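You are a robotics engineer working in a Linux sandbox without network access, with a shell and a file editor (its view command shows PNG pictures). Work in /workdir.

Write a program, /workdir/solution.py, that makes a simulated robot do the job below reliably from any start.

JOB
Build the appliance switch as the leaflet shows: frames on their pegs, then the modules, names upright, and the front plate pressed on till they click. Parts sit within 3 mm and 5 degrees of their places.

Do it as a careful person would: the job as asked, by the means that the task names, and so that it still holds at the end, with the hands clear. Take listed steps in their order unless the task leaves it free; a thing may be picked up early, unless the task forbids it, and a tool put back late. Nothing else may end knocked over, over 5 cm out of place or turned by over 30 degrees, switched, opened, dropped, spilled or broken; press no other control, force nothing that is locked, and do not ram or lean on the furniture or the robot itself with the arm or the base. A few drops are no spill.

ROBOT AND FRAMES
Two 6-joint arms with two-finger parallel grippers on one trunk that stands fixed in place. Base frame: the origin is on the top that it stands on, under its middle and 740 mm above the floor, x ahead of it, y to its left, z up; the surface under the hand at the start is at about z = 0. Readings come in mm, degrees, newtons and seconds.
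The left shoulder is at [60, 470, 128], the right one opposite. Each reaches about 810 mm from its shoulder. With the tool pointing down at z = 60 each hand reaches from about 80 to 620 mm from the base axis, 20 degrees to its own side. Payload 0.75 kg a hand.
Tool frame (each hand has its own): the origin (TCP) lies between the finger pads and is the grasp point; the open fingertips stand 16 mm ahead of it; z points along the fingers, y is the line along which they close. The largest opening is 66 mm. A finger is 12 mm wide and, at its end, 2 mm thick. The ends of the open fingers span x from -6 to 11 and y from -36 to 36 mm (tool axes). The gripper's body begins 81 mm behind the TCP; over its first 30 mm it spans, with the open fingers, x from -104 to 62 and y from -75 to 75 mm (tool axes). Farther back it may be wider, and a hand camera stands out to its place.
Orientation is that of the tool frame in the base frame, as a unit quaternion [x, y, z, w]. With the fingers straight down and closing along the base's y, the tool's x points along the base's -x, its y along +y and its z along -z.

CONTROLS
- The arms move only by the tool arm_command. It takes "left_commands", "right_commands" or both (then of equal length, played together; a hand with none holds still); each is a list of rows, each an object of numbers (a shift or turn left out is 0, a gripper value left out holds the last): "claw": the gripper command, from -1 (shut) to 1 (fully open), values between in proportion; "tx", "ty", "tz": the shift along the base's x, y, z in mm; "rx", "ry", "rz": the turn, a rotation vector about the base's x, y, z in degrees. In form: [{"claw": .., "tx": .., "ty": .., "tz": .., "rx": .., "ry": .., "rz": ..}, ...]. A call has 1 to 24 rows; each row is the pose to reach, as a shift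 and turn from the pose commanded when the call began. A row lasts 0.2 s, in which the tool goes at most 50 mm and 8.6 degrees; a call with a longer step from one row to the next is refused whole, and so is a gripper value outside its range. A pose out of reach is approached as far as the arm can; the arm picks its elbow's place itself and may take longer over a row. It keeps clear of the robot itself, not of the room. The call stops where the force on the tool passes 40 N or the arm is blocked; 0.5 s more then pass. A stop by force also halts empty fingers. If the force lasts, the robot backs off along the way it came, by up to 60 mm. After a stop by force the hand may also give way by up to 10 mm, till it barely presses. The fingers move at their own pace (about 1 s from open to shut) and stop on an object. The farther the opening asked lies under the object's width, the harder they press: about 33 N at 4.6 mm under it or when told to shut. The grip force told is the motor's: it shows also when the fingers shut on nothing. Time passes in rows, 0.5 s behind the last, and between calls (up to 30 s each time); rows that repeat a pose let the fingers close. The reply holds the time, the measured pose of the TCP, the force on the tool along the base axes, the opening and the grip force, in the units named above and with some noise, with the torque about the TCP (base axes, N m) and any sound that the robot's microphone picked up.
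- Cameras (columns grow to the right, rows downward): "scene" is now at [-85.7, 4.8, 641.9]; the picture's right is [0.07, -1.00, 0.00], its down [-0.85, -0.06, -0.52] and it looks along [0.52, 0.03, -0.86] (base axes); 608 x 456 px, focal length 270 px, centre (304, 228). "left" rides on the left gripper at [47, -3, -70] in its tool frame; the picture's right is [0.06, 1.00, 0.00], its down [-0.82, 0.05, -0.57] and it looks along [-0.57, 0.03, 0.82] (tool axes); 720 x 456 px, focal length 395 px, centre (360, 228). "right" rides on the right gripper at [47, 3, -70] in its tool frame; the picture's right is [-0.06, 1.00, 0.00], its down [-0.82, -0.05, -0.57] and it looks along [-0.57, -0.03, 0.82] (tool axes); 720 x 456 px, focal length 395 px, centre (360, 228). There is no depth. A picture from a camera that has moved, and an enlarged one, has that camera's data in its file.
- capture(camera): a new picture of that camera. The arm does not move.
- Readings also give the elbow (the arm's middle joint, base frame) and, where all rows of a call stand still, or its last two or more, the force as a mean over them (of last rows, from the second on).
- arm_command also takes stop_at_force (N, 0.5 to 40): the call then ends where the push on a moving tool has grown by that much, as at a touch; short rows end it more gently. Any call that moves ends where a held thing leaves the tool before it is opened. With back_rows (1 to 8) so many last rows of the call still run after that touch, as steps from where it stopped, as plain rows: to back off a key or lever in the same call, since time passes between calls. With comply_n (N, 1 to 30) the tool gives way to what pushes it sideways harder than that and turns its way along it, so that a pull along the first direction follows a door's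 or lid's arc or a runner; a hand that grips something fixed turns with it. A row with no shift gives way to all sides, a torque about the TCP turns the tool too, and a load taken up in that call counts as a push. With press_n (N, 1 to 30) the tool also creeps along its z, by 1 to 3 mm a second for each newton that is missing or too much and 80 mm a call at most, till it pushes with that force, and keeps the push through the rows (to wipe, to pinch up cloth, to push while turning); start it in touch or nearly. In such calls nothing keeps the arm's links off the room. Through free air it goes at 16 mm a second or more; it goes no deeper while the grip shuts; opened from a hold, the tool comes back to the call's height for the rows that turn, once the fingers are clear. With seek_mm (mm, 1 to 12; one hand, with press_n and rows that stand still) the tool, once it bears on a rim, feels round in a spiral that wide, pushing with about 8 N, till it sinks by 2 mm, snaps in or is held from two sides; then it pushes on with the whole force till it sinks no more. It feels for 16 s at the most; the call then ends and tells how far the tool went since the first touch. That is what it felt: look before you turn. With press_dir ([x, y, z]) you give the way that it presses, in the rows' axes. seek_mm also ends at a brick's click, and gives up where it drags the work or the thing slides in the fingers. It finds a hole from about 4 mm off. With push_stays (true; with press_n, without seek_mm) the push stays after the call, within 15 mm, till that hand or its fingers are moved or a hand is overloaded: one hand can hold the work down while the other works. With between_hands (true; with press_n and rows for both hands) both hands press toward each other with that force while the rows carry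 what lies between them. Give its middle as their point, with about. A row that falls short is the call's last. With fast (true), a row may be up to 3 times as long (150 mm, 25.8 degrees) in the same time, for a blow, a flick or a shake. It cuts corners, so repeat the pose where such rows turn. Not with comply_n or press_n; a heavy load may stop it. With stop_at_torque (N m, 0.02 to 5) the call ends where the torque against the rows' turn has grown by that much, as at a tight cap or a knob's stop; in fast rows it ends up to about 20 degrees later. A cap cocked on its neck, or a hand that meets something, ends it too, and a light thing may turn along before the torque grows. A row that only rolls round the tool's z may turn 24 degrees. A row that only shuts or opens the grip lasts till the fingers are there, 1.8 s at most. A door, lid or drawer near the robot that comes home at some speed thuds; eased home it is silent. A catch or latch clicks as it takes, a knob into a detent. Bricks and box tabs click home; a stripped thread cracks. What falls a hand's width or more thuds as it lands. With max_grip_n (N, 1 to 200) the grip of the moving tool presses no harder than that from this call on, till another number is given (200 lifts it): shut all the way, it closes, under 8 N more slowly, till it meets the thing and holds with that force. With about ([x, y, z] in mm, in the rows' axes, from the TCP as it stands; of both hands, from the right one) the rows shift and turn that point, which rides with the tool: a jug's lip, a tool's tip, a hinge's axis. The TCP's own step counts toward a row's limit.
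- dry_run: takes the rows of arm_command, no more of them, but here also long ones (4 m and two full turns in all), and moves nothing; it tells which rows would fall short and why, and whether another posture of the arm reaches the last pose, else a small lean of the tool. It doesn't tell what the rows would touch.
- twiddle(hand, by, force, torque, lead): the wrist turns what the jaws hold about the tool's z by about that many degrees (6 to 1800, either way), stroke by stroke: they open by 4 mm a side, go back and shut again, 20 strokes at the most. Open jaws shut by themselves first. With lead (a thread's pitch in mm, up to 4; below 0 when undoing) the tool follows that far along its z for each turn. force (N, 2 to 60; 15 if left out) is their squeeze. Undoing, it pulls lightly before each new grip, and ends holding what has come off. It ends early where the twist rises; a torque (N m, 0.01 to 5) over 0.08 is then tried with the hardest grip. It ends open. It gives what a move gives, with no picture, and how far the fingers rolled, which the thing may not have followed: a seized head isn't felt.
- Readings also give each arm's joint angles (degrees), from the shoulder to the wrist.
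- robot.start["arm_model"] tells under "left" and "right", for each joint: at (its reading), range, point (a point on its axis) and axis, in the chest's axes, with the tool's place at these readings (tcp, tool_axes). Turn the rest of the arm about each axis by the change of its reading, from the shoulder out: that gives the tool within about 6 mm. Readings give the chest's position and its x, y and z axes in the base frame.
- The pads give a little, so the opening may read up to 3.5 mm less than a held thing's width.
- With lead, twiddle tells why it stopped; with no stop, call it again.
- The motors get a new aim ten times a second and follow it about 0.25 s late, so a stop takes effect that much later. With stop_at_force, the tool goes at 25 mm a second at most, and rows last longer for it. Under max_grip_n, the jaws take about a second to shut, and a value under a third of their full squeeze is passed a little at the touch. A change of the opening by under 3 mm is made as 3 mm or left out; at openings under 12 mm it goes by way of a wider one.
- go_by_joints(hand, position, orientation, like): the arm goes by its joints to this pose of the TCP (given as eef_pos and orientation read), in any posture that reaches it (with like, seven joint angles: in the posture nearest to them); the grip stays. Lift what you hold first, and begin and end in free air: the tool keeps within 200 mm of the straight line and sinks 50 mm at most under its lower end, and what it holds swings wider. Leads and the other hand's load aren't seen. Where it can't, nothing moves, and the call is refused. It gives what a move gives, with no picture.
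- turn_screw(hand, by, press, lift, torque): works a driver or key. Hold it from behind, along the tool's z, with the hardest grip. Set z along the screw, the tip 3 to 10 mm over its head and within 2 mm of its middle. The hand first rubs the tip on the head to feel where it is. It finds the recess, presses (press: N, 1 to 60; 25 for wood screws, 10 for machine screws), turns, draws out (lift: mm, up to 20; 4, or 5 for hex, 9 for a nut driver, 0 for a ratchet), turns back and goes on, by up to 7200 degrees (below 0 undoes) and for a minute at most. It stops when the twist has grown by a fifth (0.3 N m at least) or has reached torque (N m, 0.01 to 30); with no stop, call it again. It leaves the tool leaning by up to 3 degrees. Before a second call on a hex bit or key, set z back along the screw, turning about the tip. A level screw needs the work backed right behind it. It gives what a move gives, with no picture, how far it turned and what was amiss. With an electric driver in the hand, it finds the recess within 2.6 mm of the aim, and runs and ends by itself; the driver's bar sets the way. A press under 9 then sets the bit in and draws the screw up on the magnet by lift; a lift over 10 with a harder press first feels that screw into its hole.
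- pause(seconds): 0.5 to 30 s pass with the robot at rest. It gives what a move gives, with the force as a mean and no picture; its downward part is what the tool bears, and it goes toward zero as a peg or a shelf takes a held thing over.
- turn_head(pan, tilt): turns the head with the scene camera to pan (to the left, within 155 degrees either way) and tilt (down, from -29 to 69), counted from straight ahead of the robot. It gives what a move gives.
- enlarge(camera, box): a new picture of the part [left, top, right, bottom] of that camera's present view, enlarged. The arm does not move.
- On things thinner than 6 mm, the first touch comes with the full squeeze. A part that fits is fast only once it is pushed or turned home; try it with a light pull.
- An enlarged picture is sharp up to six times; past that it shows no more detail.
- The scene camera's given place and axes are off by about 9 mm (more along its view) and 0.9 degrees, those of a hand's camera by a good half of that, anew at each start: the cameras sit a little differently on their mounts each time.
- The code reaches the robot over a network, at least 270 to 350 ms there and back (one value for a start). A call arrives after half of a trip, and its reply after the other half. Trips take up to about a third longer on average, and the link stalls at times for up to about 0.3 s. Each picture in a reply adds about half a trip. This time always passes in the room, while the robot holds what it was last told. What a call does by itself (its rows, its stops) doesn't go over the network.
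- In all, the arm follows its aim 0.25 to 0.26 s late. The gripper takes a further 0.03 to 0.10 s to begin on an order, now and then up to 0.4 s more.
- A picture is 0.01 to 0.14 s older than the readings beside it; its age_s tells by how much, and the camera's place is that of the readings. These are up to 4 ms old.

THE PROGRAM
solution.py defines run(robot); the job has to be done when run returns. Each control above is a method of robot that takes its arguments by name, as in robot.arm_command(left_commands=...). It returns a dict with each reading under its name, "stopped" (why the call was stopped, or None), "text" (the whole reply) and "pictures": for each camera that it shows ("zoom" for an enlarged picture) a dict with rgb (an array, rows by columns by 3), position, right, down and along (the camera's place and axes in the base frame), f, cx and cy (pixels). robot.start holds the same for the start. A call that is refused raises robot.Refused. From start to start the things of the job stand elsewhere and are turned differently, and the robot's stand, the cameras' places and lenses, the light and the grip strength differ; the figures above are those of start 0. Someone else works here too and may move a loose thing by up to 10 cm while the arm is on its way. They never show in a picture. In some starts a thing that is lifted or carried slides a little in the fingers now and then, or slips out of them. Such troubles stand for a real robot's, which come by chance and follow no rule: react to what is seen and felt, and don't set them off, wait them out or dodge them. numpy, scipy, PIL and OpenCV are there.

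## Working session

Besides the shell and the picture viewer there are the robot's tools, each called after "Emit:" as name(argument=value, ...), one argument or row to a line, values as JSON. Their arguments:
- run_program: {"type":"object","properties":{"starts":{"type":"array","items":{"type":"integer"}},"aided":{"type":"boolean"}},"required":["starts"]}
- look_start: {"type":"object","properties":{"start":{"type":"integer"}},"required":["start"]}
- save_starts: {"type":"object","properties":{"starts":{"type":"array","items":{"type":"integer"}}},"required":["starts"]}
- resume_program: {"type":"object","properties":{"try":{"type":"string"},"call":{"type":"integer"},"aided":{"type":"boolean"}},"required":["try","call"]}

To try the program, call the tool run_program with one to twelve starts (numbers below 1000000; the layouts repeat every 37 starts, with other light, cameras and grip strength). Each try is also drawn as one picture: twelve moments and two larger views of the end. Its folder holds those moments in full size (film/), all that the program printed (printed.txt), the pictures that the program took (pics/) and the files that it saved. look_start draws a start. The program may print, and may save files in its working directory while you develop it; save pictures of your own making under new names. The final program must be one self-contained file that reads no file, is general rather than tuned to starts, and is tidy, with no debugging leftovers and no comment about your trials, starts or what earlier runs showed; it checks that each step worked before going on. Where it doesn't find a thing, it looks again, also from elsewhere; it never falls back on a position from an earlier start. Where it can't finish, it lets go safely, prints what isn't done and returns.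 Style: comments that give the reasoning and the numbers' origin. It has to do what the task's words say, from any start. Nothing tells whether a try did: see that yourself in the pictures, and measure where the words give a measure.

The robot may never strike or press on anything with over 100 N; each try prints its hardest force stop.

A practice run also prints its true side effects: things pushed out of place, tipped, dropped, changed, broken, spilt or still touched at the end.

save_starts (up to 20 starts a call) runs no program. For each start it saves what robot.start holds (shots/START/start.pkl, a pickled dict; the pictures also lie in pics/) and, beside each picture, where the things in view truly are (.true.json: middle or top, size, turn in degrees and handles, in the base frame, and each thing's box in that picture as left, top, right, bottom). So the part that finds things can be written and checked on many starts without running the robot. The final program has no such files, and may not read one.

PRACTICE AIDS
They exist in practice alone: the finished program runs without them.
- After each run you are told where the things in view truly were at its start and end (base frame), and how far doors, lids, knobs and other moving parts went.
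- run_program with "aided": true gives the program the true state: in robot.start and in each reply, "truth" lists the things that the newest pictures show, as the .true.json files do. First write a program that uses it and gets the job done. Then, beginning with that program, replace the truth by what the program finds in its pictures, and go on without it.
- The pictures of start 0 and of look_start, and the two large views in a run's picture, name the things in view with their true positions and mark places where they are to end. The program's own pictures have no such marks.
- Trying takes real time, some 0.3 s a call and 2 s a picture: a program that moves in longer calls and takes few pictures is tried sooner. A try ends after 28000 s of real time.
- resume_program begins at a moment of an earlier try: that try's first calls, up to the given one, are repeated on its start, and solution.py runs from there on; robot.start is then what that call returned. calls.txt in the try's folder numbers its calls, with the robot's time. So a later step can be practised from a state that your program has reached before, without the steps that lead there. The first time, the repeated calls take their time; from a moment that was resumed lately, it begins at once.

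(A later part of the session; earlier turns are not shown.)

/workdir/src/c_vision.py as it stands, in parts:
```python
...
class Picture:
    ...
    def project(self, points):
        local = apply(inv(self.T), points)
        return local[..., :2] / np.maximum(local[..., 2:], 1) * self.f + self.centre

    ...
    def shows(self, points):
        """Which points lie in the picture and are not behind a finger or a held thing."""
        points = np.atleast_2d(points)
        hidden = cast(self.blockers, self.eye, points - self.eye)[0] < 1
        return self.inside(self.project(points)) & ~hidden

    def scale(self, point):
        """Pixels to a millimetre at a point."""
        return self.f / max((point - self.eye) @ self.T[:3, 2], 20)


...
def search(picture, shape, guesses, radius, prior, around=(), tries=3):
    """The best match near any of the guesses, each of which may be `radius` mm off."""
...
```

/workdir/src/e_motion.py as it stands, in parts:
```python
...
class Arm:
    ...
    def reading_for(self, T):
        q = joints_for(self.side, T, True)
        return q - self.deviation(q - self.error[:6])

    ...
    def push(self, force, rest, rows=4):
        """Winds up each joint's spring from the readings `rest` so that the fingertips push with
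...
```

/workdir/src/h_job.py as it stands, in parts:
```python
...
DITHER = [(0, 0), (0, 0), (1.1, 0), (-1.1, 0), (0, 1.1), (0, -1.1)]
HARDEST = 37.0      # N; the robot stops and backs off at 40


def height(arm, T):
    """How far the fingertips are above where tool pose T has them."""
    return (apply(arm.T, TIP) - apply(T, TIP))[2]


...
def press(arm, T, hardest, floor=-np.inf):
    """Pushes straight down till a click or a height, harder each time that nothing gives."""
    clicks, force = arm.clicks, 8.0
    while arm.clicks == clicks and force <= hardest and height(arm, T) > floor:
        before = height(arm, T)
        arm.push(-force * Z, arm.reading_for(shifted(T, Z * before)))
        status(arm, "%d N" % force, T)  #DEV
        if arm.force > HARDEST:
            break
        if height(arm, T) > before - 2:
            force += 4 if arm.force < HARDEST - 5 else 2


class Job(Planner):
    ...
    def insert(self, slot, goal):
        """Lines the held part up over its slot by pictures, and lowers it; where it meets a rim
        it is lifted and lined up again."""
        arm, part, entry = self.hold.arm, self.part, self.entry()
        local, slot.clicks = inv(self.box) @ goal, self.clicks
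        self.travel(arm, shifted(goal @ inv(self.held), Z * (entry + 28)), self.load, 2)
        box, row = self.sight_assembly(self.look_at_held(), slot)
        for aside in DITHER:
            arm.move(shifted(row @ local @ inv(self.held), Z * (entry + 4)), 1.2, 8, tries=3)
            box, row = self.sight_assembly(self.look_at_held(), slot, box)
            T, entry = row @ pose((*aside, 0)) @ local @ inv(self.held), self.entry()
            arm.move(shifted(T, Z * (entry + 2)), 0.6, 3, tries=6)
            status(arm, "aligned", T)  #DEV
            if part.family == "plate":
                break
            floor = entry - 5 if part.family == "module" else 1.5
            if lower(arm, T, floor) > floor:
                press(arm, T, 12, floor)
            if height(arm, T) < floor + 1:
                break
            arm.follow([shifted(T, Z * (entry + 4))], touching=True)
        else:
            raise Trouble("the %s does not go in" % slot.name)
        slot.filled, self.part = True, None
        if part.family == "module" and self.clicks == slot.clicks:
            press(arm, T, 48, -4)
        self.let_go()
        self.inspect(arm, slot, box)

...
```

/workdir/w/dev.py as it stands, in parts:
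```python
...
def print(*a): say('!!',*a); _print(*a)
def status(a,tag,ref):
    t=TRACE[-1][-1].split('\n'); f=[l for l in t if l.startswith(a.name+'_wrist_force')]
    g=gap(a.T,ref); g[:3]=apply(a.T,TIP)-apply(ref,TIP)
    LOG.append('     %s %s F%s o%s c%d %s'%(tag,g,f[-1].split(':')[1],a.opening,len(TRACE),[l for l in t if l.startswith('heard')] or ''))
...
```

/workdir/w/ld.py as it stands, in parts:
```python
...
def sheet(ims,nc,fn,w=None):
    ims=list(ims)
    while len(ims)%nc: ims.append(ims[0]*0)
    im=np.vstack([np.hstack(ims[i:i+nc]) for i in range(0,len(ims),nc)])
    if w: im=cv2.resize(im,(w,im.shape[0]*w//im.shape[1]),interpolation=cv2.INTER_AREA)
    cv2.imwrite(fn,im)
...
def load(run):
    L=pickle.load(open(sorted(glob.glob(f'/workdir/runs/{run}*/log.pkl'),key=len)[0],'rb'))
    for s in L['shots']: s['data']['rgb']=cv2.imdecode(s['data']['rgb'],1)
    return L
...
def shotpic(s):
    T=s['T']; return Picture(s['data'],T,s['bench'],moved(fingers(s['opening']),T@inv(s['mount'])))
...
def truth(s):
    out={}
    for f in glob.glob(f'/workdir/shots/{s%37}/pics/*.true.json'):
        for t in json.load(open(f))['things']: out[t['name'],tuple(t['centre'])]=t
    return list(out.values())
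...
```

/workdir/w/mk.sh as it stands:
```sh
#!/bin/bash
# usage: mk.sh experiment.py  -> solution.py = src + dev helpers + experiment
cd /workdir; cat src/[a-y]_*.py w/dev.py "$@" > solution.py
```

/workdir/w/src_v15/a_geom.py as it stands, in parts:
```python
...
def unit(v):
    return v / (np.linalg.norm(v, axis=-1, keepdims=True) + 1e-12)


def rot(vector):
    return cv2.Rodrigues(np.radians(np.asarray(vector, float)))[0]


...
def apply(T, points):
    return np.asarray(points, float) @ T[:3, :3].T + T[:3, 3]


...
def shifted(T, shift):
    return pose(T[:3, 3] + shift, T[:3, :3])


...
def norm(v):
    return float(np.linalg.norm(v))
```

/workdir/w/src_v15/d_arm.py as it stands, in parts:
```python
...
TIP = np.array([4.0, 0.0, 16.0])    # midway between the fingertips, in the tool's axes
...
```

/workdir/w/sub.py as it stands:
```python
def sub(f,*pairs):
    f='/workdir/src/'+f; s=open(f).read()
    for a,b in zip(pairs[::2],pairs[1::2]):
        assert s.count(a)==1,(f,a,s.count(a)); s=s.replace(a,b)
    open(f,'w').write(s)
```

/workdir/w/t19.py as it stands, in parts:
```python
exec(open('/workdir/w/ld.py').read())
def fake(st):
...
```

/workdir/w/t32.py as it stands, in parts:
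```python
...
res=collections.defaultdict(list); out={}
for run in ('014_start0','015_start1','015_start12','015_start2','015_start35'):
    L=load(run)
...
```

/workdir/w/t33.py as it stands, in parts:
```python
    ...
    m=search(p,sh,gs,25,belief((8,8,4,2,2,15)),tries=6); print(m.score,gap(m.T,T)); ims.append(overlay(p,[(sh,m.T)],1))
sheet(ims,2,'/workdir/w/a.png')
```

Emit:
run_program(
  starts=[40,41,42,43,44,45,46,47],
)

```text
start 40: the program ran to its end; ended at 1281 s after 631 calls; force stops 0; side effects: none; picture: runs/018_start40/film.png
truly, at the start (base frame, mm): grid frame middle [152.0, 118.0, 4.0], turned -77.0 degrees; grid frame middle [451.0, 149.0, 4.0], turned -72.0 degrees; red switch module middle [373.0, -346.0, 12.0], turned -106.0 degrees; black switch module middle [408.0, -229.0, 20.0], turned -89.0 degrees; fuse module middle [177.0, -284.0, 12.0], turned -8.0 degrees; blue switch module middle [353.0, -416.0, 12.0], turned 148.0 degrees; fuse module middle [389.0, -288.0, 18.0], turned -100.0 degrees; green switch module middle [333.0, -225.0, 20.0], turned -95.0 degrees; fuse module middle [178.0, -378.0, 12.0], turned -171.0 degrees; brass front plate middle [238.0, 377.0, 8.0], turned -121.0 degrees; grid switch leaflet middle [572.0, -197.0, 133.0], turned -83.0 degrees
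truly, at the end (base frame, mm): grid frame middle [319.0, -60.0, 50.0], turned -90.0 degrees; grid frame middle [260.0, -60.0, 50.0], turned -90.0 degrees; red switch module middle [319.0, -22.0, 52.0], turned -90.0 degrees; fuse module middle [259.0, -22.0, 50.0], turned -90.0 degrees; black switch module middle [319.0, -47.0, 52.0], turned -90.0 degrees; fuse module middle [259.0, -72.0, 51.0], turned 90.0 degrees; blue switch module middle [319.0, -72.0, 52.0], turned -90.0 degrees; fuse module middle [259.0, -47.0, 51.0], turned -90.0 degrees; green switch module middle [319.0, -97.0, 52.0], turned -90.0 degrees; fuse module middle [259.0, -97.0, 51.0], turned 90.0 degrees; brass front plate middle [290.0, -60.0, 54.0], turned -90.0 degrees; grid switch leaflet middle [572.0, -197.0, 133.0], turned -83.0 degrees; valve actuator middle [265.0, 825.0, 26.0], turned -90.0 degrees
near frame: the frame is no longer where it was
red switch: something lies where the module was to be set down
The switch is built.

start 41: the program ran to its end; ended at 1154 s after 581 calls; force stops 2, the hardest at 40 N; side effects: none; picture: runs/018_start41/film.png
truly, at the start (base frame, mm): grid frame middle [106.0, 280.0, 4.0], turned -89.0 degrees; grid frame middle [319.0, 282.0, 12.0], turned -91.0 degrees; red switch module middle [320.0, -204.0, 20.0], turned -74.0 degrees; fuse module middle [184.0, -65.0, 12.0], turned -156.0 degrees; black switch module middle [312.0, -44.0, 20.0], turned -102.0 degrees; fuse module middle [194.0, -129.0, 18.0], turned -62.0 degrees; blue switch module middle [405.0, -250.0, 20.0], turned -127.0 degrees; fuse module middle [106.0, -126.0, 18.0], turned -68.0 degrees; green switch module middle [333.0, -141.0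, 20.0], turned -84.0 degrees; fuse module middle [152.0, -242.0, 18.0], turned -123.0 degrees; brass front plate middle [382.0, 532.0, 8.0], turned -18.0 degrees; grid switch leaflet middle [496.0, 35.0, 133.0], turned -85.0 degrees
truly, at the end (base frame, mm): red switch module middle [269.0, 127.0, 52.0], turned -90.0 degrees; fuse module middle [209.0, 52.0, 51.0], turned 90.0 degrees; black switch module middle [269.0, 102.0, 52.0], turned -90.0 degrees; fuse module middle [209.0, 77.0, 51.0], turned -90.0 degrees; blue switch module middle [269.0, 77.0, 52.0], turned -90.0 degrees; fuse module middle [209.0, 102.0, 50.0], turned -90.0 degrees; green switch module middle [269.0, 52.0, 52.0], turned -90.0 degrees; fuse module middle [209.0, 127.0, 51.0], turned -90.0 degrees; brass front plate middle [240.0, 90.0, 54.0], turned -90.0 degrees; insulating tape middle [590.0, -410.0, 10.0], turned -90.0 degrees
red switch: the right arm stopped: stopped in row 4 (right hand): the force on the tool passed its limit at 40 N (the readings are from after the stop); the commanded pose is now the measured one
fuse 1: there is no clear way for the left arm
fuse 2: the right arm stopped: stopped in row 6 (right hand): the force on the tool passed its limit at 40 N (the readings are from after the stop); the commanded pose is now the measured one
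The switch is built.

start 42: the program ran to its end; ended at 1067 s after 522 calls; force stops 0; side effects: none; picture: runs/018_start42/film.png
truly, at the start (base frame, mm): grid frame middle [211.0, 198.0, 12.0], turned -91.0 degrees; grid frame middle [295.0, 215.0, 12.0], turned -90.0 degrees; red switch module middle [274.0, -302.0, 20.0], turned -79.0 degrees; fuse module middle [186.0, -169.0, 18.0], turned -71.0 degrees; black switch module middle [297.0, -184.0, 20.0], turned -73.0 degrees; fuse module middle [89.0, -98.0, 18.0], turned -104.0 degrees; blue switch module middle [374.0, -349.0, 20.0], turned -57.0 degrees; fuse module middle [207.0, -264.0, 12.0], turned 77.0 degrees; green switch module middle [281.0, -232.0, 20.0], turned -90.0 degrees; fuse module middle [99.0, -305.0, 18.0], turned -54.0 degrees; brass front plate middle [307.0, 397.0, 8.0], turned 23.0 degrees; grid switch leaflet middle [467.0, -77.0, 133.0], turned -97.0 degrees
truly, at the end (base frame, mm): grid frame middle [210.0, -10.0, 50.0], turned -90.0 degrees; red switch module middle [269.0, 27.0, 52.0], turned -90.0 degrees; fuse module middle [210.0, 28.0, 51.0], turned -90.0 degrees; black switch module middle [269.0, 2.0, 52.0], turned -90.0 degrees; fuse module middle [209.0, -23.0, 50.0], turned -90.0 degrees; blue switch module middle [269.0, -23.0, 52.0], turned -90.0 degrees; fuse module middle [209.0, -48.0, 51.0], turned 90.0 degrees; green switch module middle [269.0, -48.0, 52.0], turned -90.0 degrees; fuse module middle [209.0, 2.0, 51.0], turned -90.0 degrees; brass front plate middle [240.0, -10.0, 54.0], turned 90.0 degrees; insulating tape middle [590.0, -510.0, 10.0], turned -90.0 degrees; grid switch leaflet middle [467.0, -77.0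, 133.0], turned -97.0 degrees
The switch is built.

start 43: the program ran to its end; ended at 1241 s after 588 calls; force stops 0; side effects: none; picture: runs/018_start43/film.png
truly, at the start (base frame, mm): grid frame middle [94.0, 224.0, 4.0], turned -66.0 degrees; grid frame middle [297.0, 200.0, 12.0], turned -92.0 degrees; red switch module middle [374.0, -293.0, 20.0], turned -81.0 degrees; fuse module middle [95.0, -31.0, 18.0], turned -89.0 degrees; black switch module middle [316.0, -162.0, 12.0], turned -40.0 degrees; fuse module middle [221.0, -199.0, 18.0], turned -63.0 degrees; blue switch module middle [293.0, -403.0, 20.0], turned -51.0 degrees; fuse module middle [138.0, -165.0, 18.0], turned -130.0 degrees; green switch module middle [280.0, -271.0, 20.0], turned -71.0 degrees; fuse module middle [99.0, -239.0, 18.0], turned -108.0 degrees; brass front plate middle [261.0, 421.0, 8.0], turned -4.0 degrees; grid switch leaflet middle [513.0, 51.0, 133.0], turned -74.0 degrees
truly, at the end (base frame, mm): red switch module middle [269.0, 27.0, 52.0], turned -90.0 degrees; fuse module middle [209.0, 28.0, 51.0], turned -90.0 degrees; black switch module middle [269.0, 2.0, 52.0], turned -90.0 degrees; fuse module middle [209.0, -23.0, 50.0], turned -90.0 degrees; blue switch module middle [269.0, -22.0, 52.0], turned -90.0 degrees; fuse module middle [209.0, 2.0, 51.0], turned -90.0 degrees; green switch module middle [269.0, -47.0, 52.0], turned -90.0 degrees; fuse module middle [209.0, -47.0, 51.0], turned -90.0 degrees; brass front plate middle [240.0, -10.0, 54.0], turned -90.0 degrees; insulating tape middle [590.0, -510.0, 10.0], turned -90.0 degrees
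front plate: the plate is no longer where it was
The switch is built.

start 44: the program ran to its end; ended at 1002 s after 505 calls; force stops 0; side effects: none; picture: runs/018_start44/film.png
truly, at the start (base frame, mm): grid frame middle [124.0, 193.0, 4.0], turned -70.0 degrees; grid frame middle [364.0, 267.0, 12.0], turned -85.0 degrees; red switch module middle [358.0, -243.0, 20.0], turned -62.0 degrees; fuse module middle [198.0, -90.0, 18.0], turned -93.0 degrees; black switch module middle [368.0, -114.0, 20.0], turned -106.0 degrees; fuse module middle [255.0, -168.0, 12.0], turned -174.0 degrees; blue switch module middle [433.0, -233.0, 20.0], turned -83.0 degrees; fuse module middle [289.0, -231.0, 18.0], turned -75.0 degrees; green switch module middle [401.0, -185.0, 20.0], turned -102.0 degrees; fuse module middle [167.0, -296.0, 18.0], turned -75.0 degrees; brass front plate middle [351.0, 508.0, 8.0], turned -29.0 degrees; grid switch leaflet middle [557.0, 158.0, 133.0], turned -104.0 degrees
truly, at the end (base frame, mm): grid frame middle [320.0, 40.0, 50.0], turned -90.0 degrees; red switch module middle [319.0, 77.0, 52.0], turned -90.0 degrees; fuse module middle [259.0, 27.0, 51.0], turned -90.0 degrees; black switch module middle [319.0, 52.0, 52.0], turned -90.0 degrees; fuse module middle [259.0, 2.0, 51.0], turned 90.0 degrees; blue switch module middle [319.0, 27.0, 52.0], turned -90.0 degrees; fuse module middle [259.0, 77.0, 51.0], turned -90.0 degrees; green switch module middle [319.0, 2.0, 52.0], turned -90.0 degrees; fuse module middle [259.0, 52.0, 51.0], turned -90.0 degrees; brass front plate middle [290.0, 40.0, 54.0], turned -90.0 degrees
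The switch is built.

start 45: the program ran to its end; ended at 1098 s after 545 calls; force stops 1, the hardest at 40 N; side effects: none; picture: runs/018_start45/film.png
truly, at the start (base frame, mm): grid frame middle [122.0, 182.0, 4.0], turned -65.0 degrees; grid frame middle [428.0, 282.0, 4.0], turned -71.0 degrees; red switch module middle [439.0, -179.0, 20.0], turned -104.0 degrees; fuse module middle [248.0, -115.0, 12.0], turned 67.0 degrees; black switch module middle [448.0, -111.0, 20.0], turned -121.0 degrees; fuse module middle [355.0, -154.0, 18.0], turned -111.0 degrees; blue switch module middle [434.0, -301.0, 12.0], turned -130.0 degrees; fuse module middle [239.0, -242.0, 18.0], turned -112.0 degrees; green switch module middle [350.0, -219.0, 20.0], turned -81.0 degrees; fuse module middle [362.0, -318.0, 18.0], turned -111.0 degrees; brass front plate middle [288.0, 482.0, 8.0], turned 150.0 degrees; grid switch leaflet middle [598.0, 118.0, 133.0], turned -92.0 degrees
truly, at the end (base frame, mm): red switch module middle [319.0, 77.0, 52.0], turned -90.0 degrees; fuse module middle [259.0, 27.0, 51.0], turned -90.0 degrees; black switch module middle [319.0, 52.0, 52.0], turned -90.0 degrees; fuse module middle [259.0, 77.0, 51.0], turned -90.0 degrees; blue switch module middle [319.0, 27.0, 52.0], turned -90.0 degrees; fuse module middle [259.0, 52.0, 51.0], turned -90.0 degrees; green switch module middle [319.0, 2.0, 52.0], turned -90.0 degrees; fuse module middle [259.0, 3.0, 51.0], turned -90.0 degrees; brass front plate middle [290.0, 40.0, 54.0], turned 90.0 degrees
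red switch: the right arm stopped: stopped in row 4 (right hand): the force on the tool passed its limit at 40 N (the readings are from after the stop); the commanded pose is now the measured one
The switch is built.

start 46: the program ran to its end; ended at 1175 s after 559 calls; force stops 1, the hardest at 40 N; side effects: none; picture: runs/018_start46/film.png
truly, at the start (base frame, mm): grid frame middle [240.0, 251.0, 12.0], turned -94.0 degrees; grid frame middle [426.0, 283.0, 4.0], turned -129.0 degrees; red switch module middle [334.0, -254.0, 12.0], turned 38.0 degrees; fuse module middle [131.0, -88.0, 18.0], turned -52.0 degrees; black switch module middle [330.0, -111.0, 20.0], turned -86.0 degrees; fuse module middle [228.0, -192.0, 18.0], turned -93.0 degrees; blue switch module middle [409.0, -303.0, 20.0], turned -118.0 degrees; fuse module middle [130.0, -187.0, 18.0], turned -126.0 degrees; green switch module middle [357.0, -158.0, 20.0], turned -92.0 degrees; fuse module middle [229.0, -319.0, 18.0], turned -58.0 degrees; brass front plate middle [275.0, 460.0, 8.0], turned -12.0 degrees; grid switch leaflet middle [518.0, -24.0, 133.0], turned -97.0 degrees
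truly, at the end (base frame, mm): red switch module middle [319.0, 78.0, 52.0], turned -90.0 degrees; fuse module middle [259.0, 77.0, 51.0], turned -90.0 degrees; black switch module middle [319.0, 52.0, 52.0], turned -90.0 degrees; fuse module middle [259.0, 52.0, 51.0], turned -90.0 degrees; blue switch module middle [319.0, 27.0, 52.0], turned -90.0 degrees; fuse module middle [259.0, 27.0, 51.0], turned -90.0 degrees; green switch module middle [319.0, 2.0, 52.0], turned -90.0 degrees; fuse module middle [259.0, 2.0, 50.0], turned -90.0 degrees; brass front plate middle [290.0, 40.0, 54.0], turned -90.0 degrees
black switch: the right arm stopped: stopped in row 6 (right hand): the force on the tool passed its limit at 40 N (the readings are from after the stop); the commanded pose is now the measured one
The switch is built.

start 47: the program ran to its end; ended at 915 s after 473 calls; force stops 0; side effects: none; picture: runs/018_start47/film.png
truly, at the start (base frame, mm): grid frame middle [165.0, 167.0, 4.0], turned -111.0 degrees; grid frame middle [318.0, 147.0, 12.0], turned -89.0 degrees; red switch module middle [348.0, -334.0, 20.0], turned -107.0 degrees; fuse module middle [194.0, -220.0, 18.0], turned -89.0 degrees; black switch module middle [359.0, -223.0, 20.0], turned -107.0 degrees; fuse module middle [187.0, -276.0, 18.0], turned -79.0 degrees; blue switch module middle [487.0, -389.0, 20.0], turned -61.0 degrees; fuse module middle [324.0, -285.0, 18.0], turned -99.0 degrees; green switch module middle [425.0, -262.0, 20.0], turned -124.0 degrees; fuse module middle [229.0, -358.0, 12.0], turned -89.0 degrees; brass front plate middle [234.0, 362.0, 8.0], turned -120.0 degrees; grid switch leaflet middle [531.0, 15.0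, 133.0], turned -84.0 degrees
truly, at the end (base frame, mm): red switch module middle [320.0, -22.0, 52.0], turned -90.0 degrees; fuse module middle [259.0, -23.0, 51.0], turned -90.0 degrees; black switch module middle [319.0, -48.0, 52.0], turned -90.0 degrees; fuse module middle [259.0, -72.0, 51.0], turned -90.0 degrees; blue switch module middle [319.0, -72.0, 52.0], turned -90.0 degrees; fuse module middle [259.0, -48.0, 51.0], turned -90.0 degrees; green switch module middle [319.0, -98.0, 52.0], turned -90.0 degrees; fuse module middle [259.0, -98.0, 50.0], turned 90.0 degrees; brass front plate middle [290.0, -60.0, 54.0], turned -90.0 degrees; valve actuator middle [265.0, 825.0, 26.0], turned -90.0 degrees
The switch is built.
```

```bash
cd /workdir; for s in 41 45 46; do echo "== $s"; grep -B14 -A12 "passed its limit" runs/018_start$s/log.txt | cut -c1-125 | grep -v "^   box\|^   row"; done | head -130
```

```text
== 41
     aligned [-0.1 -0.7 23.9 -0.1  0.   0.1] F [-4.2, -8.6, -2.8] o32.8 c99 
     down [ 0.2  0.4 21.6 -0.1 -0.  -0. ] F [-2.9, -3.6, 1.6] o32.8 c100 
     down [ 0.7  0.7 19.7  0.  -0.3 -0.1] F [5.8, 12.4, -0.5] o32.8 c101 
     down [-0.7  0.2 17.3  0.   0.  -0. ] F [-0.9, -1.5, -1.0] o32.8 c102 
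     down [ 0.1  1.2 16.7  0.4 -0.1 -0.1] F [-0.9, -1.0, 3.5] o32.8 c103 
     8 N [-1.2  0.  14.9 -0.2 -0.1  0. ] F [-2.1, -2.0, 2.7] o32.8 c104 
     12 N [-1.1 -1.7 10.7 -1.  -0.   0.1] F [-0.4, 0.5, 6.1] o32.8 c105 
     12 N [-1.1 -1.7 10.6 -1.  -0.   0.1] F [3.8, 10.5, 13.4] o32.8 c106 
     16 N [-1.2 -1.7 10.4 -0.9 -0.1  0.1] F [-1.9, -0.1, 11.1] o32.8 c107 
     20 N [-1.2 -1.7 10.2 -0.9 -0.3  0.2] F [8.0, 20.2, 19.1] o32.8 c108 
     24 N [-1.3 -1.7 10.1 -1.  -0.4  0.2] F [7.1, 21.2, 20.0] o32.8 c109 
     28 N [-1.4 -1.7  9.7 -1.  -0.7  0.3] F [5.3, 16.8, 21.6] o32.8 c110 
!! red switch: the right arm stopped: stopped in row 4 (right hand): the force on the tool passed its limit at 40 N (the read
   placed 0.84 221 [ 0.8 -0.5 10.4 -0.1  5.1  0.1] False  #34
     at grasp [ 1.1 -1.1 -0.  -0.1 -0.1  0.1] F [4.3, -7.7, -0.4] o48.0 c123 
     shut [ 0.8 -1.1  0.1 -0.1 -0.1 -0.1] F [3.9, -5.6, 0.6] o32.8 c124 
     8 N [ 0.1 -0.3  8.1  0.7 -0.2  0.2] F [2.2, -3.7, 10.6] o32.8 c125 
     8 N [-0.  -0.1  8.1  0.4 -0.   0.3] F [1.0, -2.5, 12.5] o32.8 c126 
     12 N [-0.   0.   8.   0.1 -0.1  0.1] F [0.2, 0.0, 15.3] o32.8 c127 
     16 N [ 0.3 -0.1  7.9 -0.  -0.1  0.3] F [1.5, -1.0, 17.2] o32.8 c128 
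     20 N [-0.1 -0.3  3.7  0.3  0.2  0.2] F [1.6, -1.1, 16.1] o32.8 c129 
     20 N [-0.2 -0.3  1.3  0.3  0.2  0.2] F [3.2, -3.3, 20.2] o32.8 c130 ['heard: snap']
--
     aligned [ 0.2  0.3 23.8 -0.1 -0.  -0. ] F [2.2, 9.4, -0.4] o32.8 c303 
     down [ 0.7  2.1 22.6  0.6 -0.1 -0.1] F [5.1, 14.5, 2.0] o32.8 c304 
     down [ 0.6  0.7 18.4 -0.1 -0.  -0.1] F [-2.3, -6.3, 0.0] o32.8 c305 
     down [ 0.4  1.1 16.8  0.3 -0.1 -0.2] F [4.3, 14.4, 2.7] o32.8 c306 
     8 N [-0.3  1.4 15.   0.1  0.1 -0.2] F [-2.9, -7.0, 1.5] o32.8 c307 
     12 N [-0.1  1.2 13.9  0.1  0.1 -0. ] F [2.0, 8.3, 11.2] o32.8 c308 
     16 N [-0.2 -0.3  7.8 -0.7  0.1 -0.1] F [0.8, 8.8, 11.0] o32.8 c309 
     16 N [-0.4 -0.4  7.2 -0.7  0.1 -0.1] F [3.5, 10.9, 16.7] o32.8 c310 
     20 N [-0.4 -0.5  7.1 -0.4 -0.1  0.1] F [5.0, 15.9, 19.8] o32.8 c311 
     24 N [-0.5 -0.6  6.9 -0.5 -0.2  0.2] F [1.9, 9.5, 20.3] o32.8 c312 
     28 N [-0.4 -0.8  6.5 -0.5 -0.2  0.4] F [3.1, 12.7, 24.2] o32.8 c313 
     32 N [-0.5 -1.   6.1 -0.6 -0.2  0.4] F [3.5, 15.7, 28.8] o32.8 c314 
     34 N [-0.6 -1.4  5.6 -0.7 -0.3  0.4] F [3.4, 15.7, 29.0] o32.8 c315 
!! fuse 2: the right arm stopped: stopped in row 6 (right hand): the force on the tool passed its limit at 40 N (the readings
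   placed 0.81 196 [ 0.3 -0.2  6.8  0.2  2.7  0.1] False  #61
     at grasp [-1.2 -0.6  0.   0.1 -0.2 -0.1] F [-0.5, -0.3, -0.5] o48.0 c328 
     shut [-0.2 -0.7  0.  -0.1  0.1 -0.2] F [0.1, 0.0, 0.0] o32.8 c329 
     8 N [-0.6 -0.4  6.7  0.7 -0.4  0.1] F [1.6, -4.0, 11.8] o32.8 c330 
     12 N [-0.6 -0.3  6.6  0.2 -0.3  0.1] F [2.3, -4.2, 14.8] o32.8 c331 
     16 N [-0.6 -0.3  6.6  0.  -0.3  0.1] F [-0.9, 2.6, 16.4] o32.8 c332 
     20 N [-0.6 -0.2  6.6  0.  -0.3  0.1] F [2.3, -4.5, 20.1] o32.8 c333 
     24 N [-0.6 -0.2  6.5 -0.1 -0.3  0.2] F [0.7, -1.3, 22.9] o32.8 c334 
     28 N [-0.7 -0.3  2.2 -0.1 -0.   0.2] F [1.9, -4.9, 19.6] o32.8 c335 
     28 N [-0.6 -0.3  0.5  0.1 -0.1  0.3] F [4.7, -6.9, 27.9] o32.8 c336 ['heard: snap']
== 45
     aligned [ 0.3  0.3 22.9  0.1 -0.1  0.2] F [8.4, 16.2, 0.1] o32.9 c86 
     down [ 0.6  0.2 20.5  0.3 -0.   0. ] F [4.3, 5.8, 8.9] o32.9 c87 
     down [ 0.7 -0.1 17.5  0.2  0.1 -0. ] F [0.9, 0.1, 2.7] o32.9 c88 
     down [ 0.9 -0.6 15.   0.3  0.  -0.3] F [2.9, 5.4, 6.1] o32.9 c89 
     8 N [ 0.7 -0.5 13.4  0.2 -0.1 -0.1] F [1.2, 1.3, 4.8] o32.9 c90 
     12 N [-0.9 -1.3  8.4 -0.5  0.   0.2] F [-0.9, 0.7, 4.0] o32.9 c91 
     12 N [-0.7 -1.3  7.9 -0.5 -0.   0.2] F [2.2, 4.8, 10.2] o32.9 c92 
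     16 N [-0.8 -1.6  6.8 -0.5 -0.   0.1] F [0.3, 4.0, 11.8] o32.9 c93 
     20 N [-0.9 -1.7  6.6 -0.5 -0.   0.2] F [4.6, 11.7, 18.1] o32.9 c94 
     24 N [-0.7 -2.2  5.7 -0.7 -0.2  0.2] F [3.8, 8.5, 17.8] o32.9 c95 
     28 N [-0.8 -2.8  5.  -1.  -0.1  0.2] F [6.5, 14.8, 23.8] o32.9 c96 
     32 N [-0.8 -2.7  4.1 -0.9 -0.3  0.2] F [6.9, 17.1, 25.5] o32.9 c97 
!! red switch: the right arm stopped: stopped in row 4 (right hand): the force on the tool passed its limit at 40 N (the read
   placed 0.87 222 [ 0.5 -0.4  4.5  0.1  3.1  0.1] False  #33
     at grasp [ 0.  -0.7  0.6  0.1  0.3  0. ] F [0.6, -0.7, 3.6] o47.7 c109 
     shut [-0.  -0.4 -1.2  0.1  0.1  0.1] F [-2.0, 3.8, 0.6] o32.9 c110 
     8 N [-0.3 -0.2  2.8  0.5  0.1  0.1] F [3.3, -4.1, 11.7] o32.9 c111 
     12 N [-0.3 -0.   2.8  0.  -0.1  0.2] F [2.3, -4.8, 15.6] o32.9 c112 
     16 N [-0.4 -0.2 -0.6  0.2  0.   0.2] F [0.3, 0.2, 12.8] o32.9 c113 ['heard: snap']
   placed 0.85 218 [-0.4 -0.3  0.5 -0.4  0.4 -0. ] True  #34
black switch : black [ 449.1 -114.    25.3] direct (1.0, 'right', 0, 12) shift None call 118 shot 35
== 46
     aligned [-0.3  0.  25.5  0.1  0.2 -0.1] F [-6.7, -12.5, -1.9] o32.8 c186 
     down [ 0.5 -1.7 19.9 -0.2  0.1  0. ] F [-7.1, -10.4, -0.7] o32.8 c187 
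     down [ 0.7 -1.6 16.5 -0.2  0.2 -0. ] F [-0.4, -2.4, 3.2] o32.8 c188 
     8 N [ 0.7 -1.8 12.3 -0.2  0.1 -0.1] F [5.0, 7.7, 8.1] o32.8 c189 
     8 N [ 0.5 -1.7 10.6 -0.2 -0.1 -0.1] F [2.5, 4.1, 8.2] o32.8 c190 
     12 N [ 0.8 -1.9  8.  -0.3 -0.1 -0.1] F [-2.1, -2.6, 6.8] o32.8 c191 
     12 N [ 0.7 -1.9  7.9 -0.3 -0.1  0. ] F [-0.3, 0.7, 9.6] o32.8 c192 
     16 N [ 0.9 -1.9  7.1 -0.4 -0.2 -0.1] F [4.3, 7.9, 15.8] o32.8 c193 
     20 N [ 0.7 -2.1  6.  -0.4 -0.2 -0.1] F [5.6, 10.3, 19.5] o32.8 c194 
     24 N [ 0.7 -2.1  6.  -0.4 -0.2 -0.1] F [-0.7, -0.5, 17.5] o32.8 c195 
     28 N [ 0.7 -2.5  5.8 -0.6 -0.3  0.1] F [-0.4, 1.7, 21.5] o32.8 c196 
     32 N [ 0.9 -2.4  5.3 -0.8 -0.3  0.1] F [8.4, 16.4, 29.8] o32.8 c197 
!! black switch: the right arm stopped: stopped in row 6 (right hand): the force on the tool passed its limit at 40 N (the re
   placed 0.93 201 [ 1.  -0.2  5.3  0.   1.7 -0. ] False  #45
     at grasp [-0.5  0.3  0.7 -0.1 -0.2  0.1] F [-5.8, 8.9, -0.6] o47.8 c210 
     shut [-0.5  0.2  0.7 -0.  -0.1 -0.1] F [-3.3, 6.4, -1.0] o32.8 c211 
     8 N [-0.7 -0.8  5.9  0.2 -0.2  0.1] F [4.0, -6.8, 12.3] o32.8 c212 
     12 N [-0.8 -0.6  6.  -0.2 -0.3  0.1] F [3.4, -5.3, 14.8] o32.8 c213 
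     16 N [-0.8 -0.6  6.  -0.2 -0.2  0.1] F [-1.1, 1.6, 14.8] o32.8 c214 
     20 N [-0.8 -0.5  5.9 -0.2 -0.2  0.1] F [4.1, -4.5, 21.0] o32.8 c215 
     24 N [-0.4 -0.5  2.9 -0.1 -0.1  0.2] F [4.2, -4.7, 19.3] o32.8 c216 
     24 N [-0.5 -0.4  1.1 -0.2 -0.   0.2] F [4.5, -6.4, 22.8] o32.8 c217 ['heard: snap']
```

```bash
cd /workdir; cat > w/presses.py <<'E'
import re,sys,glob
for d in sorted(glob.glob('/workdir/runs/%s*/log.txt'%sys.argv[1])):
    out=[];last=None;arm=''
    for l in open(d):
        m=re.match(r'     (\d+) N \[\s*(\S+)\s+(\S+)\s+(\S+)',l)
        a=re.search(r"direct \(\S+ '(\w)\w+', \d+, (-?\d+)",l)
        if a: arm=a.group(1)+a.group(2)
        if m: last=(m.groups(),'snap' in l)
        elif last and ('placed' in l):
            g,c=last; out.append('%s:%s%s(%.1f,%.1f)'%(arm,g[0],'' if c else '!z'+g[3],float(g[1]),float(g[2]))); last=None; arm='re'
    print(d.split('/')[-2],' '.join(out))
E
python3 w/presses.py 018; grep -B12 -A6 "no clear way\|something lies" runs/018_start4[01]/log.txt | cut -d/ -f3- | cut -c9-190 | grep -v "^   box\|^   row"
```

```text
018_start40 r0:16(-0.5,-1.5) r0:20(0.3,-1.7) r0:24(-1.2,-0.9) r0:20(0.5,-1.5) r0:32(-2.0,-1.0) r0:16(-1.6,-0.7) r0:20(0.6,-1.1) r0:20(-1.0,-1.3) l6:28(-0.1,-0.7)
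018_start41 r24:28!z9.7(-1.4,-1.7) re:20(-0.2,-0.3) l6:20(-1.4,0.9) r12:28(-0.4,-0.9) r6:24(-0.2,-0.2) r-18:24(-0.1,-1.8) r12:34!z5.6(-0.6,-1.4) re:28(-0.6,-0.3) r6:20(-0.4,1.1) r-6:20(0.6,-0.7) l0:24(-0.7,-1.0)
018_start42 r0:24(-0.8,0.4) r0:20(-0.2,-0.5) r18:34!z4.(0.6,-1.5) re:20(-0.4,-0.6) r0:24(0.8,0.4) r0:16(-0.5,0.2) r0:16(-0.8,-1.2) r-6:24(-0.1,-1.0) r0:28(-0.1,-1.0) l0:28(-0.7,-0.9)
018_start43 l0:12!z6.7(1.0,-0.6) r0:20(0.9,0.4) r0:24(-0.3,-0.5) r0:20(0.8,0.4) r0:24(-0.5,-1.3) r24:38!z10.9(0.1,-3.6) re:16(-1.1,-0.3) r0:24(0.6,-0.7) r0:24(-0.4,-1.4) r0:20(0.1,-1.3) l0:20(0.4,-0.9)
018_start44 r18:16(-1.5,-1.8) r12:24(-0.7,-1.9) r6:24(-0.5,-2.1) r0:32(-0.5,-0.5) r12:24(-0.5,-0.8) r6:24(-0.6,-0.7) r0:20(-0.8,-0.4) r0:20(-1.6,0.7) l0:28(1.1,0.2)
018_start45 r18:32!z4.1(-0.8,-2.7) re:16(-0.4,-0.2) r12:20(-0.6,-1.7) r6:24(-0.4,-1.3) r0:24(-0.1,-0.7) r12:20(-0.3,-2.1) r6:20(-0.6,-0.3) r0:20(-0.1,0.1) r0:20(-0.5,-0.5) l0:32(0.7,0.5)
018_start46 l12:28(0.6,3.6) r12:32!z5.3(0.9,-2.4) re:24(-0.5,-0.4) r6:20(0.9,-1.7) r-6:24(-1.6,-1.2) l-6:24(-0.5,0.9) r6:32(0.9,-1.8) r0:24(1.0,-0.4) r0:24(-1.2,-1.0) l0:24(1.1,1.2)
018_start47 r0:16(-1.1,-0.3) r0:24(-1.8,-0.3) r0:24(0.1,-1.6) r0:24(-1.2,-0.2) r0:20(-0.1,-1.4) r0:16(0.2,-1.3) r0:20(-0.1,-0.8) r0:24(-1.1,-0.6) l-12:28(0.5,-0.5)
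red switch : module [ 372.3 -338.7   15.4] direct None shift (8.5, 'right', 45, 180, 48, array([ 268., -352.]), 180) call 132 shot 47
   anew red 0.54 0.61  #47
   part 0.61 105 [ 2.6  1.9 -1.1 -2.4  1.4  0.4]  #47
red switch : module [ 374.8 -336.8   14.4] direct None shift (11.6, 'right', 34, 180, 48, array([ 268., -352.]), 180) call 136 shot 48
   anew module 0.58 0.65  #48
   part 0.65 85 [ 0.2 -0.2 -0.1 -0.3  0.1  0.1]  #48
     at grasp [ 0.2 -0.1  0.8  0.1 -0.1  0.1] F [-4.3, -3.1, 0.9] o47.8 c143 
     shut [ 0.2 -0.1  0.4 -0.1 -0.1 -0. ] F [-7.2, -5.7, 1.5] o32.8 c144 
   held 0.71 [-2.2  0.2  1.3  0.1  7.7  0.1]  #49
   held 0.7 [ 3.2 -1.2 -4.   0.8  3.7  0.6]  #50
     down [-0.5 -0.6  9.5 -0.1  0.1 -0.2] F [1.6, -0.5, 16.0] o32.8 c151 
     down [-0.5 -0.4  9.3 -0.1  0.1 -0.2] F [6.0, 0.7, 17.2] o32.8 c152 
!! red switch: something lies where the module was to be set down
   held 0.84 [-2.8  0.8  3.7  0.7 -9.8  0.1]  #51
     down [ 0.1  0.   4.7 -0.2 -0.1 -0. ] F [-2.5, -0.2, 4.1] o32.8 c157 
     down [ 0.1 -0.   4.7 -0.1 -0.1 -0.2] F [2.5, 1.1, 11.3] o32.8 c158 
     down [-0.2 -0.   4.7 -0.1  0.  -0.2] F [0.6, 0.1, 11.9] o32.8 c159 
red switch : module [ 267.8 -424.1   26.7] direct (1.0, 'right', 0, 0) shift None call 163 shot 52
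   part 0.78 127 [ 2.1  1.1 -3.5  0.1 -0.6 -0.3]  #52

     8 N [-0.2  0.4 14.6  0.2  0.   0.2] F [1.0, 4.9, 6.3] o32.8 c232 
     12 N [-0.1  0.6  9.  -0.   0.1  0.2] F [0.3, 4.1, 5.5] o32.8 c233 
     12 N [ 0.2  0.6  7.1 -0.1  0.   0.2] F [5.4, 12.6, 12.4] o32.8 c234 
     16 N [-0.2  0.5  6.   0.1 -0.   0.2] F [1.9, 4.8, 13.7] o32.8 c235 
     20 N [-0.2  0.5  6.   0.1 -0.   0.2] F [1.6, 4.9, 15.9] o32.8 c236 
     24 N [-0.2 -0.4  2.2 -0.3  0.   0.2] F [1.4, 5.0, 14.3] o32.8 c237 
     24 N [-0.2 -0.2  0.4 -0.2  0.1  0.2] F [4.8, 12.7, 22.3] o32.8 c238 ['heard: snap']
   placed 0.85 189 [ 0.4 -0.3  1.6 -0.1  3.2 -0.1] True  #51
fuse 1 : fuse [ 104.2 -129.7   24.4] direct (1.4, 'left', 180, -12) shift None call 242 shot 52
  travel lacks 14.2
!! fuse 1: there is no clear way for the left arm
fuse 1 : fuse [ 151.5 -243.7   25.7] direct (2.0, 'right', 0, -18) shift None call 245 shot 52
   part 0.86 217 [ 0.7  0.  -2.8 -0.  -0.9 -0.2]  #52
     at grasp [-0.1 -0.1 -0.1  0.1 -0.1 -0. ] F [0.6, 0.1, 4.2] o48.0 c250 
     shut [ 0.5 -0.2 -0.9  0.1  0.  -0.4] F [-1.2, 3.5, 6.4] o32.8 c251 
   held 0.84 [-1.8 -0.   0.1 -0.  -0.  -0. ]  #53
   held 0.77 [-0.  -0.   0.1  0.1  0.   0.1]  #54
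```

```bash
cd /workdir; cat > w/t34.py <<'E'
exec(open('/workdir/w/ld.py').read())
ims=[]
for run in ('018_start40','018_start41','018_start44','018_start45','018_start47','015_start1'):
    L=load(run); st=int(run.split('start')[1])
    fus=[t for t in truth(st) if t['name']=='fuse module' and t['tilt']>50]
    for t in fus[:2]:
        c=np.array(t['centre']); d=rot(Z*t['yaw'])@Y; best={1:[],-1:[]}
        for i,s in enumerate(L['shots'][:40]):
            p=shotpic(s); v=p.eye-c
            if p.shows(c+np.mgrid[-1:2,-1:2,0:1].reshape(3,-1).T*25).all(): best[1 if v@d>0 else -1].append((abs(unit(v)@d)/norm(v),i))
        for sg in (1,-1):
            if best[sg]:
                i=max(best[sg])[1]; p=shotpic(L['shots'][i]); u=p.project(c); r=p.scale(c)*36
                M=np.array([[110/r,0,110-u[0]*110/r],[0,110/r,110-u[1]*110/r]])
                im=cv2.warpAffine(np.clip(p.rgb[...,::-1]*1.3,0,255).astype('u1'),M,(220,220),flags=cv2.INTER_CUBIC)
                cv2.putText(im,'%d end%+d %.1f'%(st,sg,abs(unit(p.eye-c)@d)),(4,212),0,0.5,(0,255,255),1); ims.append(im)
sheet(ims,6,'/workdir/w/a.png')
E
python3 w/t34.py
```

```text
(no output)
```

View /workdir/w/a.png

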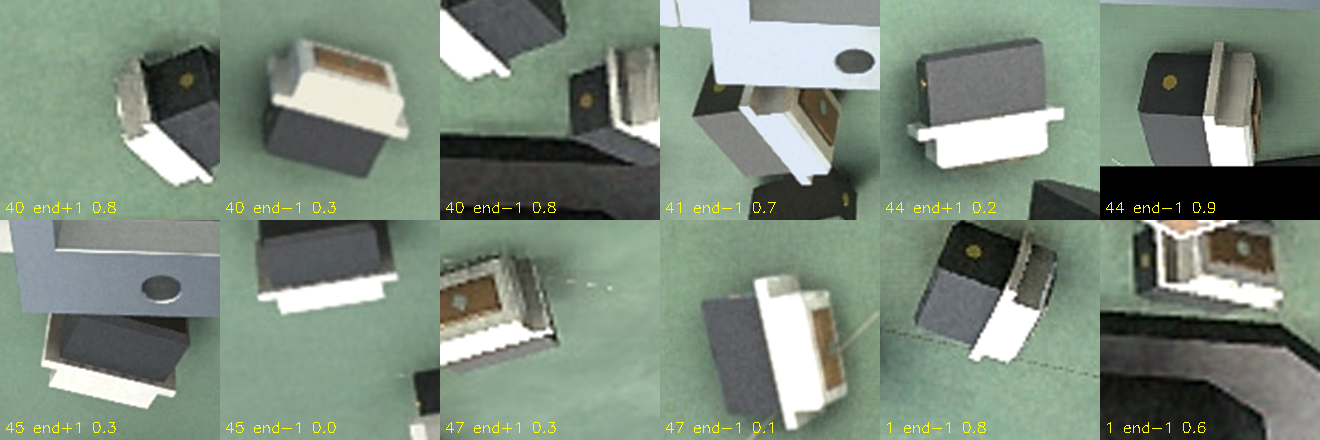

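```bash
cd /workdir; grep -n -m1 -B14 -A22 " 12 N" runs/018_start43/log.txt | cut -c1-130 | grep -v "   row"; for s in 40 41 42 43 44 45 46 47; do echo "$s aligned $(grep -c aligned runs/018_start$s/log.txt) found $(grep -c '  found' runs/018_start$s/log.txt) lacks: $(grep lacks runs/018_start$s/log.txt | awk '{printf "%s ",$3}') minheld $(grep '   held' runs/018_start$s/log.txt | awk '{print $2}' | sort -n | head -2 | xargs) minpart $(grep '   part' runs/018_start$s/log.txt | awk '{print $2}' | sort -n | head -2| xargs) minbox $(grep '   box' runs/018_start$s/log.txt | awk '{print $2}' | sort -n | head -2| xargs) minplaced $(grep '   placed' runs/018_start$s/log.txt | awk '{print $2}' | sort -n | head -2| xargs) worst $(grep -o 'worst ....' runs/018_start$s/log.txt)"; done
```

```text
29-near frame : frame [ 90.7 226.2  -1.3] direct (0.3, 'left', 180, 0) shift None call 48 shot 24
30-   part 0.83 575 [ 2.2 -0.7  1.  -1.4 -0.7 -0.1]  #24
31-     at grasp [-0.4 -1.3 -0.5 -0.2 -0.   0.2] F [0.3, -4.7, -0.8] o65.9 c56 
32-     shut [-0.7  0.  -0.5 -0.   0.1  0. ] F [-1.2, -3.6, 0.5] o50.9 c57 
33-   held 0.71 [ 0.4  0.  -0.3 -0.1  0.3  0.1]  #25
34-   held 0.53 [ 0.2  0.1 -0.7  0.6  0.8 -0. ]  #26
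35-   box 0.65 536 [ 0.3 -0.1 -0.1  0.2 -0.3 -0.1]  #26
36-   held 0.51 [-0.2 -0.1  0.6 -0.5 -0.7  0. ]  #27
37-   box 0.56 550 [ 0.8  0.2  0.6  0.2 -0.3 -0.1]  #27
38-     aligned [-0.   0.3  9.8 -0.   0.2  0.1] F [-1.6, 3.4, -0.8] o50.9 c69 
39-     down [ 0.9  0.1  7.  -0.  -0.2  0.1] F [-1.3, 4.4, 3.3] o50.9 c70 
40-     down [ 1.1 -0.4  6.8 -0.  -0.2  0.1] F [-0.7, 1.7, 6.5] o50.9 c71 
41-     down [ 1.  -0.6  6.7 -0.2 -0.2  0.1] F [-1.9, 4.2, 7.3] o50.9 c72 
42-     8 N [ 1.  -0.7  6.7 -0.2 -0.2  0.1] F [1.6, -6.9, 11.7] o50.9 c73 
43:     12 N [ 1.  -0.6  6.7 -0.2 -0.2  0.1] F [-0.7, 1.4, 10.0] o50.9 c74 
44-   held 0.51 [ 0.1  0.1 -0.4  0.3  0.   0. ]  #28
45-   box 0.54 586 [ 0.6 -0.3  0.4  0.3 -0.3 -0.1]  #28
46-     aligned [ 0.3 -0.5  9.9 -0.1 -0.   0.2] F [0.2, 3.6, 0.7] o50.9 c83 
47-     down [-0.7  0.3  6.1 -0.2  0.1 -0.1] F [0.5, -3.3, 3.3] o50.9 c84 
48-     down [-0.9  0.5  4.2 -0.   0.1 -0.1] F [-0.9, 4.6, 1.1] o50.9 c85 
49-     down [-0.8  0.5  0.9 -0.3 -0.   0. ] F [0.4, -1.6, 3.2] o50.9 c86 
50-   box 0.65 806 [ 0.3 -0.3 -0.2  0.1 -0.3 -0. ]  #29
51-   placed 0.59 568 [ 0.3  0.3  0.1  0.7 -0.1  0.2] False  #29
52-red switch : red [ 372.  -292.3   23.6] direct (0.3, 'right', 0, 0) shift None call 90 shot 30
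53-   part 0.89 247 [ 0.2  0.1  0.1 -0.8  0.1 -0.4]  #30
54-     at grasp [-0.3 -0.2 -0.7 -0.1  0.1  0. ] F [-4.7, -1.9, -1.5] o48.0 c97 
55-     shut [-0.6 -0.3 -0.2 -0.2  0.2  0. ] F [-6.0, -2.7, 0.0] o32.8 c98 
56-   held 0.79 [-0.1  0.  -0.1 -0.   0.1  0.2]  #31
57-   held 0.76 [-0.1 -0.   0.1  0.  -0.   0. ]  #32
58-   box 0.69 820 [-0.8 -0.4  0.2  0.1 -0.1  0.1]  #32
60-   held 0.77 [ 0.   0.  -0.  -0.   0.1  0. ]  #33
61-   box 0.64 996 [-0.9 -0.5 -0.   0.2 -0.2  0.1]  #33
63-     aligned [-0.1  0.1 23.6 -0.2 -0.3  0.2] F [-0.8, -5.0, -2.5] o32.8 c109 
64-     down [ 0.2 -0.  20.9  0.1 -0.1 -0.1] F [-1.2, -1.8, 3.3] o32.8 c110 
65-     down [ 0.8  0.6 18.5  0.3 -0.   0.1] F [0.0, 0.6, 2.6] o32.8 c111 
40 aligned 11 found 21 lacks:  minheld 0.59 0.59 minpart 0.22 0.61 minbox 0.53 0.54 minplaced 0.64 0.67 worst worst 1.26
41 aligned 11 found 11 lacks: 0.2 14.2  minheld 0.56 0.67 minpart 0.75 0.75 minbox 0.55 0.58 minplaced 0.52 0.58 worst worst 0.95
42 aligned 11 found 11 lacks:  minheld 0.58 0.6 minpart 0.77 0.78 minbox 0.55 0.58 minplaced 0.73 0.74 worst worst 1.34
43 aligned 12 found 12 lacks:  minheld 0.51 0.51 minpart 0.32 0.68 minbox 0.54 0.56 minplaced 0.55 0.59 worst worst 1.46
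44 aligned 11 found 11 lacks:  minheld 0.56 0.57 minpart 0.77 0.82 minbox 0.55 0.56 minplaced 0.65 0.67 worst worst 1.79
45 aligned 11 found 11 lacks:  minheld 0.54 0.54 minpart 0.68 0.75 minbox 0.51 0.53 minplaced 0.67 0.7 worst worst 1.85
46 aligned 11 found 11 lacks:  minheld 0.62 0.63 minpart 0.76 0.78 minbox 0.59 0.63 minplaced 0.75 0.76 worst worst 2.12
47 aligned 11 found 11 lacks:  minheld 0.55 0.6 minpart 0.71 0.83 minbox 0.59 0.6 minplaced 0.69 0.74 worst worst 1.97
```

```bash
cd /workdir; python3 - <<'E'
exec(open('/workdir/w/sub.py').read())
sub('h_job.py',
'''    """Pushes straight down till a click or a height, harder each time that nothing gives."""
    clicks, force = arm.clicks, 8.0
    while arm.clicks == clicks and force <= hardest and height(arm, T) > floor:
        before = height(arm, T)
        arm.push(-force * Z, arm.reading_for(shifted(T, Z * before)))
        status(arm, "%d N" % force, T)  #DEV
        if arm.force > HARDEST:
            break
''','''    """Pushes down till a click or a height, harder each time that nothing gives.

    The arm is soft sideways, so under load it drifts and would wedge a module in its window; a
    side force of up to a quarter of the push steers against that.
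    """
    clicks, force, aside = arm.clicks, 8.0, np.zeros(3)
    while arm.clicks == clicks and force <= hardest and height(arm, T) > floor:
        before = height(arm, T)
        arm.push(aside - force * Z, arm.reading_for(shifted(T, Z * before)))
        status(arm, "%d N" % force, T)  #DEV
        if arm.force > HARDEST:
            break
        aside -= (apply(arm.T, TIP) - apply(T, TIP)) * (0.8, 0.8, 0)
        aside *= min(1, force / 4 / (norm(aside) + 1e-6))
''',
'''        if part.family == "module" and self.clicks == slot.clicks:
            press(arm, T, 48, -4)
''','''        if part.family == "module" and self.clicks == slot.clicks:
            press(arm, T, FIRM, -4)
''',
'''            press(arm, T, 48, -4)
''','''            press(arm, T, FIRM + 8 * len(slot.tried), -4)
''',
'''HARDEST = 37.0      # N; the robot stops and backs off at 40
''','''FIRM = 28.0         # N that click most modules home; one that needs more is gripped anew first
HARDEST = 37.0      # N by the reading; the robot stops and backs off at 40
''')
E
bash w/mk.sh
```

```text
(no output)
```

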